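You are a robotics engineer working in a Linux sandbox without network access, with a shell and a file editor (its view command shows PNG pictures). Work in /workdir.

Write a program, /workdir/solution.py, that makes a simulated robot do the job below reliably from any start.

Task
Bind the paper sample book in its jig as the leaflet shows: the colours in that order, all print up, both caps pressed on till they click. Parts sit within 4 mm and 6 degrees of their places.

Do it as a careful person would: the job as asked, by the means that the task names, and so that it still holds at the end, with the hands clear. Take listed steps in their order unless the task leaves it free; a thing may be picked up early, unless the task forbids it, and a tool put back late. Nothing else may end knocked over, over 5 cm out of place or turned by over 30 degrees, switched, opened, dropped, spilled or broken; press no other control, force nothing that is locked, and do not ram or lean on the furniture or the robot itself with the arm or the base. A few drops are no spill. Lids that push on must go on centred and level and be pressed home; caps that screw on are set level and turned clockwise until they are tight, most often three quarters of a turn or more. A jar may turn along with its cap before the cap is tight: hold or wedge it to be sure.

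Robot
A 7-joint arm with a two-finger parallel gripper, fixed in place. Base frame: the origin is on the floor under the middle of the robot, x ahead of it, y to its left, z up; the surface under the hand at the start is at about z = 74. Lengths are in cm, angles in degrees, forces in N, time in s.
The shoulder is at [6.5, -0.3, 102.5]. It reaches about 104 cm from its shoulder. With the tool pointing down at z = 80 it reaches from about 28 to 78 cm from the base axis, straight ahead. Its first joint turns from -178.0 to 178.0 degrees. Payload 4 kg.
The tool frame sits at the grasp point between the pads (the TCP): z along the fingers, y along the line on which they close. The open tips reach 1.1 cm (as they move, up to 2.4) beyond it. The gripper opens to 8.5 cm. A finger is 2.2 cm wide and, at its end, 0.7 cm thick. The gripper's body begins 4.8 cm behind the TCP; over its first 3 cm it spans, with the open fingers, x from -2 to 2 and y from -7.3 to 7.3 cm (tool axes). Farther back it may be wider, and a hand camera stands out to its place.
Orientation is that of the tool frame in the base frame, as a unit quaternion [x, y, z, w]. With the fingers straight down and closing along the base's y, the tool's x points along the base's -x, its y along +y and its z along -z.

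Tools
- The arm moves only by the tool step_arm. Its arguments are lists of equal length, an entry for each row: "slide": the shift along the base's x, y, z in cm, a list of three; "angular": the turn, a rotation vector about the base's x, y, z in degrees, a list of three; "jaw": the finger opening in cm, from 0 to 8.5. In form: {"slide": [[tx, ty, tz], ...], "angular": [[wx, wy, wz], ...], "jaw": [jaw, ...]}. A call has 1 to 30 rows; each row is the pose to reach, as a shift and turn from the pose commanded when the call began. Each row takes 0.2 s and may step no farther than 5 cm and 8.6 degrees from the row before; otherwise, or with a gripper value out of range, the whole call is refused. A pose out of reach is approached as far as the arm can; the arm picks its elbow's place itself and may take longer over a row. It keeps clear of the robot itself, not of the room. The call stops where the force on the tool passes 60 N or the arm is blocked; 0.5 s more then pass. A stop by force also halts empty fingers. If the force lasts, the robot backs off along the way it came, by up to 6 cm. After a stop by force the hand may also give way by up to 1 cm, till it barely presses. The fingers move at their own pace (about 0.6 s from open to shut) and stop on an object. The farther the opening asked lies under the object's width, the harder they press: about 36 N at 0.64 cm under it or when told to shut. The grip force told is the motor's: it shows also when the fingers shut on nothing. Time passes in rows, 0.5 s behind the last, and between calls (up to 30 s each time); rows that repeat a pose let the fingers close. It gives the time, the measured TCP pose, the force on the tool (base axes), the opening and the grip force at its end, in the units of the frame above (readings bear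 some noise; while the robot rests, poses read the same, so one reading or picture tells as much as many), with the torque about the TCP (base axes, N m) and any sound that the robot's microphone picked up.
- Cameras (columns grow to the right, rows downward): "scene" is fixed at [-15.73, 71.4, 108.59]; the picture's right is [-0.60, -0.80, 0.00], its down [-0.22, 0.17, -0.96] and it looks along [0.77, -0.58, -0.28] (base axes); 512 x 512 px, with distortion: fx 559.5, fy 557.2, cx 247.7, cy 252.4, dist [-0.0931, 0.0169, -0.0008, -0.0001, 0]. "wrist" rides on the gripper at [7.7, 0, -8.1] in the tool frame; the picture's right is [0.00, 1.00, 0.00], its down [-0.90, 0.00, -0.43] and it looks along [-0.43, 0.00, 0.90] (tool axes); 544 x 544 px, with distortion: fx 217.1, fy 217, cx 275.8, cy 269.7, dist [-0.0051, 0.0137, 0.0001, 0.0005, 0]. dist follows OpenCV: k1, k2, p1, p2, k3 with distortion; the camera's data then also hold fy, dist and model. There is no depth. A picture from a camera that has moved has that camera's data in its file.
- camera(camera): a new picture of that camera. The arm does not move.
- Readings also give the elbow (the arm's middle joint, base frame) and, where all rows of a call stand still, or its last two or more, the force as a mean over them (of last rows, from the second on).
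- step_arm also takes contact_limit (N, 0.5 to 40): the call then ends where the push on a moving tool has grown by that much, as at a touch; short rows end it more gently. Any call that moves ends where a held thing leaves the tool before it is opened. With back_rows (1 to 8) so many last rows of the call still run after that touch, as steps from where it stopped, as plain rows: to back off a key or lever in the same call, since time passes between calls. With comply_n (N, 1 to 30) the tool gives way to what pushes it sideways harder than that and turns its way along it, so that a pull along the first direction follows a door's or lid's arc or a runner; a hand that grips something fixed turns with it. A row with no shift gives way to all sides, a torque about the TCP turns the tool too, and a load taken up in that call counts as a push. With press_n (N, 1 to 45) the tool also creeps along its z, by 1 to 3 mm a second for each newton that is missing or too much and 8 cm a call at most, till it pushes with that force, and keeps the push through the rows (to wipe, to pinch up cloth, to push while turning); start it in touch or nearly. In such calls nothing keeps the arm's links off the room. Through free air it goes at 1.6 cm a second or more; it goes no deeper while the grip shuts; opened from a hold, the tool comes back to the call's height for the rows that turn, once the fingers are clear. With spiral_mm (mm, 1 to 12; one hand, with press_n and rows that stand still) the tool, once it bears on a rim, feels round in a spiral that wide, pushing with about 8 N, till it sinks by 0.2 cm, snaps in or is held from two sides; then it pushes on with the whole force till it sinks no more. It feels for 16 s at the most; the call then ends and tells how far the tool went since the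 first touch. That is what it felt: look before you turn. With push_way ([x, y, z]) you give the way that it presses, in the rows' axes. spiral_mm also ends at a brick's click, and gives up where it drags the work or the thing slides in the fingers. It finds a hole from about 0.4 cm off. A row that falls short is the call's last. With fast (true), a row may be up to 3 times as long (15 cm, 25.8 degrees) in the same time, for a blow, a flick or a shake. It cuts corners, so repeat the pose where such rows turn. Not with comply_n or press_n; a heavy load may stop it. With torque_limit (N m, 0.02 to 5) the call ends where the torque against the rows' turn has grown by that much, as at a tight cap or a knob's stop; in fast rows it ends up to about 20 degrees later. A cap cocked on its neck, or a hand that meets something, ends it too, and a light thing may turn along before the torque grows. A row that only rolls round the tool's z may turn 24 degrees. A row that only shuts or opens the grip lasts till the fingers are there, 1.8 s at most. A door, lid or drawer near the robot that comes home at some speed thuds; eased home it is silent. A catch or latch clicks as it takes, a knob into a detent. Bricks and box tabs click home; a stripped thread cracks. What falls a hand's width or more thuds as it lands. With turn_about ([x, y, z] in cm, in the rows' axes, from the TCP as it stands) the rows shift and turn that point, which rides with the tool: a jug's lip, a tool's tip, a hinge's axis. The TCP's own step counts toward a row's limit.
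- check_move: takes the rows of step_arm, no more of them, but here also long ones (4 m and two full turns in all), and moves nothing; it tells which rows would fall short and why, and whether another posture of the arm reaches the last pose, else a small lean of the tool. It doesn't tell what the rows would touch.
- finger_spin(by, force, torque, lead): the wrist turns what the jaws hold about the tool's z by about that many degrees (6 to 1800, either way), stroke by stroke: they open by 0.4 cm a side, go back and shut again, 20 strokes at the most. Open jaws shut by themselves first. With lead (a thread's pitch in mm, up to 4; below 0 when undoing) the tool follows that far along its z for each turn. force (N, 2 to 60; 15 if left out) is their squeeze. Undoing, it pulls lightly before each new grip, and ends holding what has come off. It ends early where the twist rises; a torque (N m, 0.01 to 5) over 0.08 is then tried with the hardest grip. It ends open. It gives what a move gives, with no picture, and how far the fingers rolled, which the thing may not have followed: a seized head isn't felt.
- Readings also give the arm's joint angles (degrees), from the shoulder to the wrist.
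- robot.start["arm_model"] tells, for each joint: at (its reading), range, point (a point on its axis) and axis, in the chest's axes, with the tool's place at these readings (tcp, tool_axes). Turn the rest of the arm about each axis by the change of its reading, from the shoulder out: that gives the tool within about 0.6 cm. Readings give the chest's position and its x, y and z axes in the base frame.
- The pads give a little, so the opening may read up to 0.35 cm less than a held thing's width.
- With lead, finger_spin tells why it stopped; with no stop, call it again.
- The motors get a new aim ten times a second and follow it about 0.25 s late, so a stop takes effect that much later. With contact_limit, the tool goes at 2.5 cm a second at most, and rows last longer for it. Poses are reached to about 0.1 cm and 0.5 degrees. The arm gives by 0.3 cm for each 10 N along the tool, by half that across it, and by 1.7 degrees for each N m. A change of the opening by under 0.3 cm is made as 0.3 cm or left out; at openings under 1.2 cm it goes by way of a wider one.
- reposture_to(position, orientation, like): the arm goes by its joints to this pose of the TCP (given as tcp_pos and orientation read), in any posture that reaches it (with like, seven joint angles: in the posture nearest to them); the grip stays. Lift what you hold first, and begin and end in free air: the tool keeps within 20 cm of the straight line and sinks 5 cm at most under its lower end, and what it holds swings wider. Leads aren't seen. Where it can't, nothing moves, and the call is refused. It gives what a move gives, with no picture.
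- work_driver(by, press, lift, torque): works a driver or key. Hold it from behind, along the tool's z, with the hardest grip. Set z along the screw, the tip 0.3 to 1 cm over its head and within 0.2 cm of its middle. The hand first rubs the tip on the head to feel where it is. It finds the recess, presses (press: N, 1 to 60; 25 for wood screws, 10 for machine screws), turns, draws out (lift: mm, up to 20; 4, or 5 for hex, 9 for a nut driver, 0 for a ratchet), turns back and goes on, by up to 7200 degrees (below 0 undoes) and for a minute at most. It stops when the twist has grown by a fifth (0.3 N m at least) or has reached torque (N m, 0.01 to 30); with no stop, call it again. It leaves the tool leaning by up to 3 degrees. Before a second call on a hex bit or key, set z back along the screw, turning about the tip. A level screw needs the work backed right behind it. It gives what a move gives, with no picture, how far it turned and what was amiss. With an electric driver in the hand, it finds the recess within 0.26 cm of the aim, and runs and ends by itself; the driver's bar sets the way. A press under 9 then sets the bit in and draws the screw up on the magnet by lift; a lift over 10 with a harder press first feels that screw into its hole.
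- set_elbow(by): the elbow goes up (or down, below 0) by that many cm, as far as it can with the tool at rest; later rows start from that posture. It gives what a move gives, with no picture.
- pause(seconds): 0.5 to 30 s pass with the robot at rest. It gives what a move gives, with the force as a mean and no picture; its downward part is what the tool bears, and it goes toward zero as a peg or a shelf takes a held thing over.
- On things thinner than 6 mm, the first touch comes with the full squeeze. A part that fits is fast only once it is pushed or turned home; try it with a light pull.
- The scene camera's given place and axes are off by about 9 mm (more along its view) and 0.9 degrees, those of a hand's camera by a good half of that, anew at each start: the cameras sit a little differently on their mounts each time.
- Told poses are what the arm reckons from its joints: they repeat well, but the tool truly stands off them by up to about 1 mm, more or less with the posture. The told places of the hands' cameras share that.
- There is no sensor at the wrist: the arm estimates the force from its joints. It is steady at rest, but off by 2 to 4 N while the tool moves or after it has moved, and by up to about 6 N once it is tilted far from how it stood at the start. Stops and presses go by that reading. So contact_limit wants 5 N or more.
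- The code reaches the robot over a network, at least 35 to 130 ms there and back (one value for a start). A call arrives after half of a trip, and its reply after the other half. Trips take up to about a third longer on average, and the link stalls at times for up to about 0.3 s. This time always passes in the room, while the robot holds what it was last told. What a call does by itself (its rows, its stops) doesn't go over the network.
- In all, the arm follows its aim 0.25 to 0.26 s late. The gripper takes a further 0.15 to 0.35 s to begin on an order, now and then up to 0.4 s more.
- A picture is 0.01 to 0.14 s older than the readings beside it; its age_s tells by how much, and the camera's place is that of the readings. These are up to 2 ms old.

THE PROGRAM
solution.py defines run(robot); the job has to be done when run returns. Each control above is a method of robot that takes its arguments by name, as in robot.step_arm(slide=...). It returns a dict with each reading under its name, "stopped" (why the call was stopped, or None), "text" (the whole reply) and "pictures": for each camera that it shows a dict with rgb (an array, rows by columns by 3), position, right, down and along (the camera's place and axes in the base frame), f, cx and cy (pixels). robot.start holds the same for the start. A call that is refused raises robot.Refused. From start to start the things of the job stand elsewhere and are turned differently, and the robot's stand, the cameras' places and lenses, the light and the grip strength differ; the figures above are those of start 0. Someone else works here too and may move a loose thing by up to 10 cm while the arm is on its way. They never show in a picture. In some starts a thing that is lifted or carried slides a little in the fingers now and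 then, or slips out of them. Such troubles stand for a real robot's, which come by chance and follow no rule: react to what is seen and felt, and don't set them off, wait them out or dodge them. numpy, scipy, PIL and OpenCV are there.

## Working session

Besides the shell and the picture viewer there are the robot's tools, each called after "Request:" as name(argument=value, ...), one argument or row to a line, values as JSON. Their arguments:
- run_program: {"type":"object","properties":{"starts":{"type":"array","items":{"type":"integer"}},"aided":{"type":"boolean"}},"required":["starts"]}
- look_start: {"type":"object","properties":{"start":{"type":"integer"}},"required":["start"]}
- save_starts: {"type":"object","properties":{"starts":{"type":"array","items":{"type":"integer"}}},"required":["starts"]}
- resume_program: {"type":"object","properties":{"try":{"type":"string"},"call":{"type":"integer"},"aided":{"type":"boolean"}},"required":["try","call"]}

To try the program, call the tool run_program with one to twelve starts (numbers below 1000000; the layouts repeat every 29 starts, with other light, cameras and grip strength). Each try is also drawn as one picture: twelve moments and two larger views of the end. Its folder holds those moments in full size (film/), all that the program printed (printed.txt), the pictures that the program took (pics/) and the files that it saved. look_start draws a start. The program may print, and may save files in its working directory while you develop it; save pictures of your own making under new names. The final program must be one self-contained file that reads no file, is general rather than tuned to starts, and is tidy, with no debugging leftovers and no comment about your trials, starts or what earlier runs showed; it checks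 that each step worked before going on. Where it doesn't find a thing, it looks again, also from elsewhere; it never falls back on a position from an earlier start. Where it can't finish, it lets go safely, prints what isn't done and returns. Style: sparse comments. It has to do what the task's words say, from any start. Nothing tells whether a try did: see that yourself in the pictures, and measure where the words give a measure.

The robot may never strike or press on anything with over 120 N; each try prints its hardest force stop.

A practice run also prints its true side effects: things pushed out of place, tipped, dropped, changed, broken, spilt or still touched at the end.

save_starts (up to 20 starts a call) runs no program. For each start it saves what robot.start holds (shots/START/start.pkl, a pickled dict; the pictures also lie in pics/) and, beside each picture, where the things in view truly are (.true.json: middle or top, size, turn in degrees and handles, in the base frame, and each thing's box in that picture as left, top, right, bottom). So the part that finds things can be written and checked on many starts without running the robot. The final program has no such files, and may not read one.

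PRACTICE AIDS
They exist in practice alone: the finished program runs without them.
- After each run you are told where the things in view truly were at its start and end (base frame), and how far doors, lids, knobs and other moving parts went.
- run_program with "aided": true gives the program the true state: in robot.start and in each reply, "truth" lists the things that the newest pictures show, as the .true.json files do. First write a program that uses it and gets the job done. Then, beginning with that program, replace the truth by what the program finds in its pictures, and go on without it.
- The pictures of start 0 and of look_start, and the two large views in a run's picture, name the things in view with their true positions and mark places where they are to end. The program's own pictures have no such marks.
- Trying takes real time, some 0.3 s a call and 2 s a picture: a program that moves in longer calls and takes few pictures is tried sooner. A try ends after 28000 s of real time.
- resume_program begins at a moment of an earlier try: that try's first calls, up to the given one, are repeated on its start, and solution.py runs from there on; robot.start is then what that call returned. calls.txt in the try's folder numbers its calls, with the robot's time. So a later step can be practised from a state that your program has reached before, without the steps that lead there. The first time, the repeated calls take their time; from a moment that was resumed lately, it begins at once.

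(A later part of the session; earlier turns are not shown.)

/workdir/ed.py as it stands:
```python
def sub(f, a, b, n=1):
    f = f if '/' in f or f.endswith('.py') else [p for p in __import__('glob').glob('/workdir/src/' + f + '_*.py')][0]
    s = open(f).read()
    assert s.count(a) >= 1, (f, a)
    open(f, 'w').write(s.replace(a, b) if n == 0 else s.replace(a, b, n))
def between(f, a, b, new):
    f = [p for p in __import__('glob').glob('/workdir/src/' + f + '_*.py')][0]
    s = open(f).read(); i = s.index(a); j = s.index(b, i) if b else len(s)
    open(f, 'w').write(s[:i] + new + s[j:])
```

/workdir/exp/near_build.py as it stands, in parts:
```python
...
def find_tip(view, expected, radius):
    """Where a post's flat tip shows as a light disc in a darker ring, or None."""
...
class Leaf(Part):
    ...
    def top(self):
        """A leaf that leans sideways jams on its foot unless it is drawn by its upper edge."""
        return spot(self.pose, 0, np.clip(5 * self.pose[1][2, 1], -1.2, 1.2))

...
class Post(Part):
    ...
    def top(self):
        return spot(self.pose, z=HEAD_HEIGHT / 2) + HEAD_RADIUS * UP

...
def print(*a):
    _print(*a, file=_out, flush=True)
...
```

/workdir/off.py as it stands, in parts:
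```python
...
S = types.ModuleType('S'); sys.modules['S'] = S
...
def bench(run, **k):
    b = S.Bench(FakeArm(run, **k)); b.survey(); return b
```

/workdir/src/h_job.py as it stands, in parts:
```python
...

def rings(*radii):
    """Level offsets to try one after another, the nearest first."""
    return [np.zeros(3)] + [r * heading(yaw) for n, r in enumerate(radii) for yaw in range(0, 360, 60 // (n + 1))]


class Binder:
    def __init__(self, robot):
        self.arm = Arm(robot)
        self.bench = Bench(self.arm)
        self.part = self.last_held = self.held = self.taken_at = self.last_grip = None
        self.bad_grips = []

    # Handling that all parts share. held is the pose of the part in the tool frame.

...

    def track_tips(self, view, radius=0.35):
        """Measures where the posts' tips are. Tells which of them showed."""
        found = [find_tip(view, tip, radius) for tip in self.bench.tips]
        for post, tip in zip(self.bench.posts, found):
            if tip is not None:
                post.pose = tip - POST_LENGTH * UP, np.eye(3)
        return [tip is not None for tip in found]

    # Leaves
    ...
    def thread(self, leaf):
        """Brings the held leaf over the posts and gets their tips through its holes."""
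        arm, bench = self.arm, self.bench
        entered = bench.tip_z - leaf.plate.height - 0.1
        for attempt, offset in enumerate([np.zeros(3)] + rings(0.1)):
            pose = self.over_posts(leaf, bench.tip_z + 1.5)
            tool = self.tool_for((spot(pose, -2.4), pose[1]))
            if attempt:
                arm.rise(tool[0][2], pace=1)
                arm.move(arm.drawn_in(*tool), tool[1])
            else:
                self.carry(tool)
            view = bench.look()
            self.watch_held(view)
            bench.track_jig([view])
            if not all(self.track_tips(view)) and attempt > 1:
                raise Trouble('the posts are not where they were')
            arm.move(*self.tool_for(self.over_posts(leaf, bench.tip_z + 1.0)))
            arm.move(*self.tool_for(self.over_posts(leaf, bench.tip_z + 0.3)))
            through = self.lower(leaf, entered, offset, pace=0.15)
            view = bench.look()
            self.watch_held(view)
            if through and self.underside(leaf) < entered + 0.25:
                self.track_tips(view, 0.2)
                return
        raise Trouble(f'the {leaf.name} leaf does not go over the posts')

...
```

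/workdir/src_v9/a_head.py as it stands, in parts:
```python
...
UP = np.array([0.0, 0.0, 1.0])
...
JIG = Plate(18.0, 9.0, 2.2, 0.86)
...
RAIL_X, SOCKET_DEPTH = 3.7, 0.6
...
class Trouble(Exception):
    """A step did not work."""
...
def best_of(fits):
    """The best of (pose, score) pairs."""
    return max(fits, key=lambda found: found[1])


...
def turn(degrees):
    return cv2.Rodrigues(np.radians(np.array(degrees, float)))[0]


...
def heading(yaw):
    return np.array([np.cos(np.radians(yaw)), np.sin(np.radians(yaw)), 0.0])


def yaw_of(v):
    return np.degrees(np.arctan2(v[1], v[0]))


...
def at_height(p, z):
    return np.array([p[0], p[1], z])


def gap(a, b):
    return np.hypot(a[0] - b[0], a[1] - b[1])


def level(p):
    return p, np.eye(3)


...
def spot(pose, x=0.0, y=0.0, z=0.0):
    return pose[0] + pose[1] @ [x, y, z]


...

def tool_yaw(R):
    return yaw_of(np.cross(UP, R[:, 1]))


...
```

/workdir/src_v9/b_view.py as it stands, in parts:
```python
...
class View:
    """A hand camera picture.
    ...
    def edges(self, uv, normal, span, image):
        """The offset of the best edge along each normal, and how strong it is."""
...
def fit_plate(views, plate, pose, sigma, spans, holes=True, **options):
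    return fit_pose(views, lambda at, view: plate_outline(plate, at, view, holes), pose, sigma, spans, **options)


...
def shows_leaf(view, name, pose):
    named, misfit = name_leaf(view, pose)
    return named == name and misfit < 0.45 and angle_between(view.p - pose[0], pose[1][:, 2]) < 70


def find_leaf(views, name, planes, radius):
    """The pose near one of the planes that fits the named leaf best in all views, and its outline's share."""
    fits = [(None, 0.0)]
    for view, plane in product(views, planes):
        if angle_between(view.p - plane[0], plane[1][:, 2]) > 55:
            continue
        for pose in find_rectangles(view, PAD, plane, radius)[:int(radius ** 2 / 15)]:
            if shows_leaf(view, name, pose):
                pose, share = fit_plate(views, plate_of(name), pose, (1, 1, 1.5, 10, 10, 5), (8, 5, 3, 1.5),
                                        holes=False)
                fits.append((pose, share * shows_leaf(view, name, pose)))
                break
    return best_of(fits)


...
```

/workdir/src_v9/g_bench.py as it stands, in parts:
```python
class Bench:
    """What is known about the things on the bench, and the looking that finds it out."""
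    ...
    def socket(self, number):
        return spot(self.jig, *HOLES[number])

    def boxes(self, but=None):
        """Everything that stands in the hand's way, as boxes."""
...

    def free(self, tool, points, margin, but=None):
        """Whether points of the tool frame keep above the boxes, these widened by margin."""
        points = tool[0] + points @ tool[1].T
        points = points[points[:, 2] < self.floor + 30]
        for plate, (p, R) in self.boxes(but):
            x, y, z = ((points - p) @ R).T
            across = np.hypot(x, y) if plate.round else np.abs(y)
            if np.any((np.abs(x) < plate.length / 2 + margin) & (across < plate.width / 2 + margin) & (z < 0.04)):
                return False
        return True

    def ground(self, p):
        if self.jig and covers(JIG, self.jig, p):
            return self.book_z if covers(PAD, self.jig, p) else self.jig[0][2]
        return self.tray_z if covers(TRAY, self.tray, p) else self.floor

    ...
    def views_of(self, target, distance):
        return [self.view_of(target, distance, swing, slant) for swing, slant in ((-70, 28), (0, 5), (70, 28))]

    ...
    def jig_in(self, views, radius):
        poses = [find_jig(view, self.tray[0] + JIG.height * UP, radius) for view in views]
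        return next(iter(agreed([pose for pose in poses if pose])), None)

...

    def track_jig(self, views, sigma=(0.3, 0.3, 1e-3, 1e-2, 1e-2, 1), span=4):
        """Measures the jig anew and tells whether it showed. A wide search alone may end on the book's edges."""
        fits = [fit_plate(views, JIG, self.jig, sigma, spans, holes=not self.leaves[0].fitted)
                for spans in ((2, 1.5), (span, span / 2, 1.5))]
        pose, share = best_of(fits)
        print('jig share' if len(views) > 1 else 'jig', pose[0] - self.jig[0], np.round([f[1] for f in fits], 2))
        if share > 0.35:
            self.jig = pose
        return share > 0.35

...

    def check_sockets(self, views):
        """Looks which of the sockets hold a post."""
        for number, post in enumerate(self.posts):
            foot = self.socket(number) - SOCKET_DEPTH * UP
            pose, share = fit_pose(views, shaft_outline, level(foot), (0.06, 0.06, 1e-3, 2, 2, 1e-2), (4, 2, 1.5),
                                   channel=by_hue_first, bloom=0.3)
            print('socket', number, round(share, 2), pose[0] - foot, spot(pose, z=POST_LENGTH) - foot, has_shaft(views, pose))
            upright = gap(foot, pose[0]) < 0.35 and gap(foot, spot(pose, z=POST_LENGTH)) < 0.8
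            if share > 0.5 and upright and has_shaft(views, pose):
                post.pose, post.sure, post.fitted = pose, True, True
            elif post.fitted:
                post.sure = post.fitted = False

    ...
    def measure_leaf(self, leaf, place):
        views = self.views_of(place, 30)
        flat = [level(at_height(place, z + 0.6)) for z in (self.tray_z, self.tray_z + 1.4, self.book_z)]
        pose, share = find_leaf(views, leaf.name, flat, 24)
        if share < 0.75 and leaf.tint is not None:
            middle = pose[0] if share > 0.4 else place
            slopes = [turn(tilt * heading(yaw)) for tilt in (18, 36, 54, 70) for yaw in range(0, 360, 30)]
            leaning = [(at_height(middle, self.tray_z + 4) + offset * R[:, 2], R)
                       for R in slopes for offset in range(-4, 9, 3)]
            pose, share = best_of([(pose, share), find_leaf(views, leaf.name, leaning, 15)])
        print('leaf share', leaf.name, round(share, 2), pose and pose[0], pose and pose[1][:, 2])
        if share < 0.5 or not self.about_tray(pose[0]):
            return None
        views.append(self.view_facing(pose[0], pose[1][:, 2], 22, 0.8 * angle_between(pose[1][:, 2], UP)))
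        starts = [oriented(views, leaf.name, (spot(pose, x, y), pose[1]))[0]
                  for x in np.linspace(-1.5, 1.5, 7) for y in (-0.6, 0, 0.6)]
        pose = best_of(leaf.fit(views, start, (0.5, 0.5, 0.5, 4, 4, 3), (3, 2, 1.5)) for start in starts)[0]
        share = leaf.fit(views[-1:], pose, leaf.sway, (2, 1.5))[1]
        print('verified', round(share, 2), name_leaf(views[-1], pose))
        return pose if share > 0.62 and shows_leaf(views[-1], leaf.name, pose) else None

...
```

View /tmp/m.png

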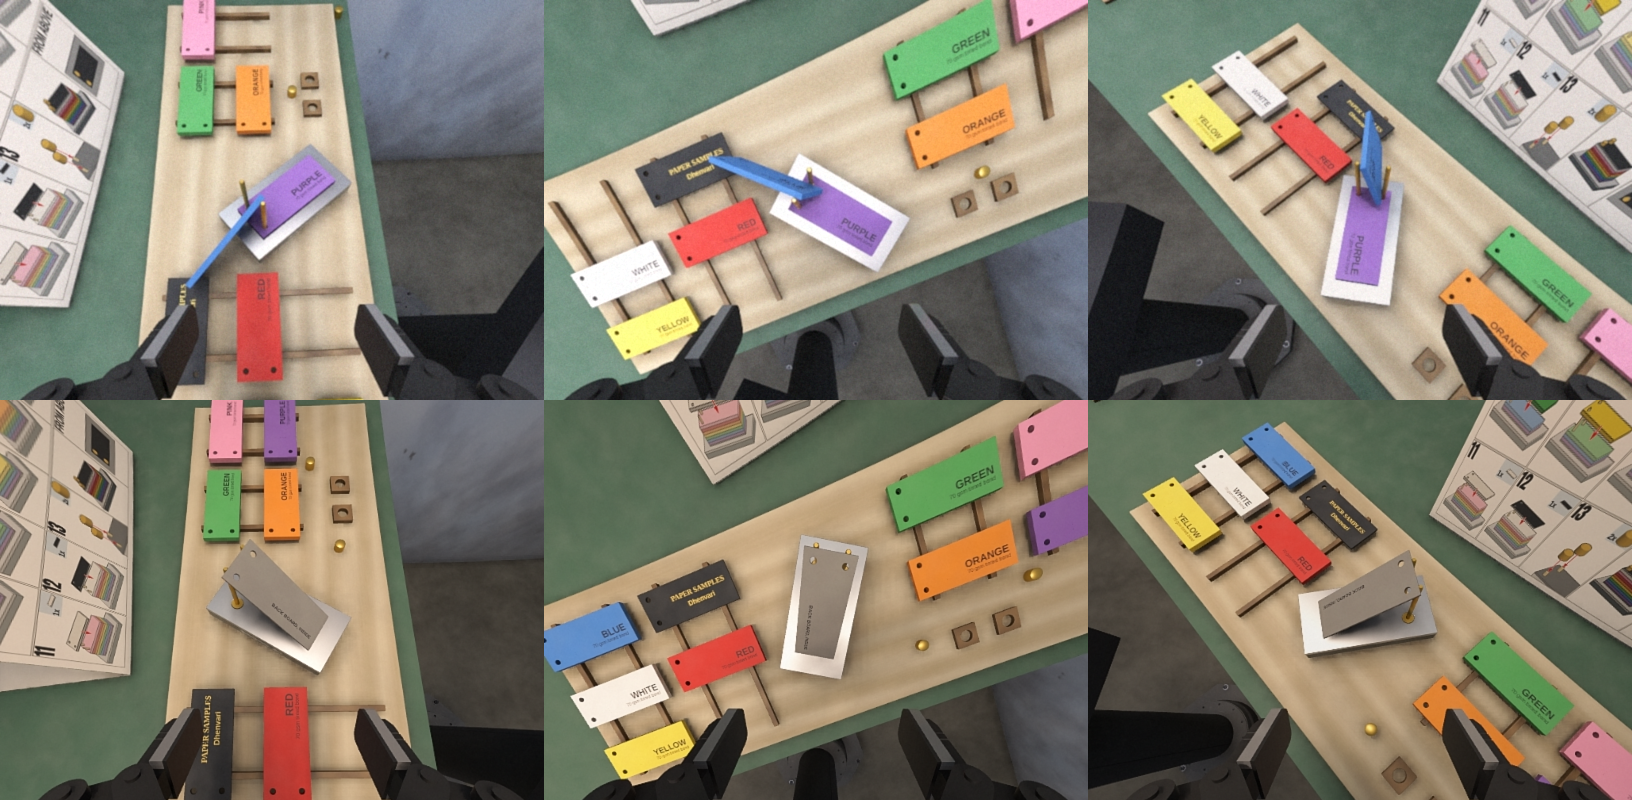

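```bash
cd /workdir && cp -r src src_v10 && python3 - <<'E'
from ed import *
between('g', "    def free(self, tool, points, margin, but=None):", "    def ground(self, p):", '''    def sunk(self, points, margin, but):
        """For each of the boxes, widened by margin, which of the points are under its top."""
        for plate, (p, R) in self.boxes(but):
            x, y, z = ((points - p) @ R).T
            across = np.hypot(x, y) if plate.round else np.abs(y)
            yield (np.abs(x) < plate.length / 2 + margin) & (across < plate.width / 2 + margin) & (z < 0.04)

    def free(self, tool, points, margin, but=None):
        """Whether points of the tool frame keep above the boxes."""
        points = tool[0] + points @ tool[1].T
        return not any(map(np.any, self.sunk(points[points[:, 2] < self.floor + 30], margin, but)))

    def crowding(self, points, margin, but):
        return np.any(list(self.sunk(points, margin, but)), axis=0).mean()

''')
between('g', "    def track_jig(self, views", "    def check_sockets(self, views):", '''    def track_jig(self, views, sigma=(0.3, 0.3, 1e-3, 1e-2, 1e-2, 1), span=4, offsets=()):
        """Measures the jig anew and tells whether it showed. A wide search alone may end on the book's edges."""
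        def refit(offset, spans):
            start = self.jig[0] + offset, self.jig[1]
            return fit_plate(views, JIG, start, sigma, spans, holes=not self.leaves[0].fitted)

        pose, share = best_of(refit(0, spans) for spans in ((2, 1.5), (span, span / 2, 1.5)))
        if share < 0.7 and offsets:
            best = best_of(refit(offset, (span, span / 2, 1.5)) for offset in offsets)
            pose, share = best if best[1] > share + 0.1 else (pose, share)
        print('jig share' if len(views) > 1 else 'jig', pose[0] - self.jig[0], round(share, 2))
        if share > 0.35:
            self.jig = pose
        return share > 0.35

    def locate_jig(self):
        """Measures the jig from close by, after a search if it is not where it was. Returns the close views."""
        sigma = (0.5, 0.5, 1e-3 if self.leaves[0].fitted else 0.05, 1e-2, 1e-2, 4)
        for _ in range(3):
            if self.jig:
                views = self.views_of(at_height(spot(self.jig, 3), self.book_z), 23)
                if self.track_jig(views, sigma, 6, rings(0.8, 1.6)):
                    self.follow_jig()
                    return views
            self.jig = self.jig_in(self.views_of(self.tray[0], 36), 32) or self.jig
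        raise Trouble('the jig is not to be found')

    def follow_jig(self):
        """What sits in the jig goes with it when it is shifted."""
        for number, (post, cap) in enumerate(zip(self.posts, self.caps)):
            if post.fitted and gap(post.pose[0], self.socket(number)) > 0.6:
                post.pose = level(self.socket(number) - SOCKET_DEPTH * UP)
                cap.pose = level(at_height(post.pose[0], self.tip_z)) if cap.fitted else cap.pose
        for leaf in self.leaves:
            if leaf.fitted and gap(leaf.pose[0], self.jig[0]) > 0.6:
                leaf.pose = at_height(self.jig[0], leaf.pose[0][2]), self.jig[1]

''')
sub('src/g_bench.py', """        pose, share = find_leaf(views, leaf.name, flat, 24)
        if share < 0.75 and leaf.tint is not None:
            middle = pose[0] if share > 0.4 else place
            slopes = [turn(tilt * heading(yaw)) for tilt in (18, 36, 54, 70) for yaw in range(0, 360, 30)]
            leaning = [(at_height(middle, self.tray_z + 4) + offset * R[:, 2], R)
                       for R in slopes for offset in range(-4, 9, 3)]
            pose, share = best_of([(pose, share), find_leaf(views, leaf.name, leaning, 15)])
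""", """        others = [other.pose[0] for other in self.leaves if other.sure and not other.fitted]
        pose, share = find_leaf(views, leaf.name, flat, 24, others)
        slopes = [turn(tilt * heading(yaw)) for tilt in (18, 36, 54, 70) for yaw in range(0, 360, 30)]
        for middle in ([pose[0]] if share > 0.4 and gap(pose[0], place) > 4 else []) + [place]:
            if share < 0.75 and leaf.tint is not None:
                leaning = [(at_height(middle, self.tray_z + 4) + offset * R[:, 2], R)
                           for R in slopes for offset in range(-4, 9, 3)]
                pose, share = best_of([(pose, share), find_leaf(views, leaf.name, leaning, 15, others)])
""")
sub('src/b_view.py', '''def find_leaf(views, name, planes, radius):
    """The pose near one of the planes that fits the named leaf best in all views, and its outline's share."""
''', '''def find_leaf(views, name, planes, radius, others):
    """The pose near one of the planes, and off the other leaves' places, that fits the named leaf best in all views."""
''')
sub('src/b_view.py', """                fits.append((pose, share * shows_leaf(view, name, pose)))
""", """                apart = all(gap(pose[0], p) > 1 or pose[0][2] > p[2] + 0.2 for p in others)
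                fits.append((pose, share * (apart and shows_leaf(view, name, pose))))
""")
# rings() is now needed by the bench
s=open('src/h_job.py').read(); i=s.index('def rings('); j=s.index('class Binder:')
r=s[i:j]; open('src/h_job.py','w').write(s[:i]+s[j:])
sub('src/a_head.py', "def tool_yaw(R):", r + "def tool_yaw(R):")
sub('src/h_job.py', '''    def track_tips(self, view, radius=0.35):
        """Measures where the posts' tips are. Tells which of them showed."""
        found = [find_tip(view, tip, radius) for tip in self.bench.tips]
''', '''    def track_tips(self, view, radius):
        """Measures where the posts' tips are. Tells whether both showed."""
        found = [find_tip(view, tip, radius) for tip in self.bench.tips]
''')
sub('src/h_job.py', "        return [tip is not None for tip in found]\n", "        return all(tip is not None for tip in found)\n")
sub('src/h_job.py', """            if not all(self.track_tips(view)) and attempt > 1:
""", """            seen = self.track_tips(view, 0.35) or (attempt > 0 and self.track_tips(view, 0.8))
            if not seen and attempt > 1:
""")
E
grep -n "track_tips" src/*.py; cat > t61.py <<'E'
from off import *
import pickle, time, types
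def snapview(run, n, st):
    d = pickle.load(open(f'runs/{run}/snap_{n:03d}.pkl', 'rb')); L = d['last']
    tool = np.array(L['tcp_pos'], float), S.Rotation.from_quat(L['orientation']).as_matrix()
    return S.View(d['pictures']['wrist'], st['lens'], st['gains'], tool, L['gripper_width'], ())
def load(run, name=None):
    st = pickle.load(open(f'runs/{run}/state.pkl', 'rb'))
    if name is not None: st = st['states'][name][1]
    b = S.Bench(types.SimpleNamespace(azimuth=lambda p: S.yaw_of(p - np.array([6.5, -0.3, 0]))))
    b.floor, b.tray, b.jig, b.slots, b.holders = (st[k] for k in ('floor', 'tray', 'jig', 'slots', 'holders'))
    for part, (pose, sure, fitted) in zip(b.parts, st['parts']): part.pose, part.sure, part.fitted = pose, sure, fitted
    for l, t in zip(b.leaves, st['tints']): l.tint = t
    return b, st
if __name__ == '__main__':
    b, st = load('049_start7')
    views = [snapview('049_start7', n, st) for n in (56, 57, 58)]
    for v in views: v.blinds = b.blinds
    b.views_of = lambda *a: list(views); b.view_facing = lambda *a: views[1]
    t = time.time(); print(b.measure_leaf(b.leaves[0], S.at_height(b.jig[0], 78)), time.time() - t)
    b, st = load('049_start6', 'pink'); print(b.jig[0], b.tips)
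    import re
    n = None; seen = 0
    for l in open('runs/049_start6/log.txt'):
        m = re.match(r'\[\d+\] snap (\d+)', l)
        if m: n = int(m[1])
        if l.startswith('pink: the posts'): seen = 1
        if seen and l.startswith('jig share'): break
    views = [snapview('049_start6', k, st) for k in (n - 2, n - 1, n)]
    for v in views: v.blinds = b.blinds
    b.views_of = lambda *a: list(views)
    t = time.time(); b.locate_jig(); print(b.jig[0], S.yaw_of(b.jig[1][:, 0]), b.tips, time.time() - t)
E
python3 t61.py
```

```text
src/h_job.py:282:    def track_tips(self, view, radius):
src/h_job.py:414:            seen = self.track_tips(view, 0.35) or (attempt > 0 and self.track_tips(view, 0.8))
src/h_job.py:423:                self.track_tips(view, 0.2)
leaf share grey 0.99 [59.91 24.13 81.21] [-0.51 -0.12  0.85]
verified 0.93 ('grey', np.float64(0.09563254430821083))
(array([59.89, 24.12, 81.21]), array([[ 0.82, -0.23, -0.52],
       [ 0.2 ,  0.97, -0.12],
       [ 0.53, -0.  ,  0.85]])) 43.422497034072876
[59.74 30.03 77.35] [[54.58 27.27 84.41]
 [53.93 30.61 84.41]]
jig share [-1.03 -0.42 -0.  ] 0.91
[58.71 29.61 77.35] -165.88289731970144 [[53.74 26.61 84.41]
 [52.91 29.9  84.41]] 0.38674116134643555
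```

```bash
cd /workdir && ls && cmp solution.py final_v5.py && echo same && wc -l src/*.py final_v5.py
```

```text
__pycache__
ba.py
base.py
cam.py
capv.py
cast.py
cast2.py
col.py
dev_hook.py
ed.py
exp
final.py
final_v1.py
final_v2.py
final_v3.py
final_v4.py
final_v5.py
jb.py
kin.py
lf.sh
lg.sh
m.png
mi.sh
mk.sh
mkres.py
mm.py
mock.py
mont.py
off.py
ov.py
pics
rs.py
runs
seq.py
shots
sm.py
sn.py
solution.py
src
src_v1
src_v10
src_v2
src_v3
src_v4
src_v5
src_v6
src_v7
src_v8
src_v9
start0
stats_.py
su.sh
sv.py
t1.py
t10.py
t11.py
t12.py
t13.py
t14.py
t15.py
t16.py
t17.py
t18.py
t19.py
t2.py
t20.py
t21.py
t22.py
t23.py
t24.py
t25.py
t26.py
t27.py
t28.py
t29.py
t3.py
t30.py
t31.py
t32.py
t4.py
t40.py
t41.py
t42.py
t43.py
t44.py
t45.py
t46.py
t5.py
t50.py
t51.py
t52.py
t6.py
t60.py
t61.py
t7.py
t8.py
t9.py
tab.py
tr.py
v
ver.py
ver2.py
same
   161 src/a_head.py
   343 src/b_view.py
   165 src/c_brass.py
   207 src/d_arm.py
    64 src/e_calib.py
   190 src/f_parts.py
   390 src/g_bench.py
   681 src/h_job.py
    13 src/z_run.py
  2146 final_v5.py
  4360 total
```

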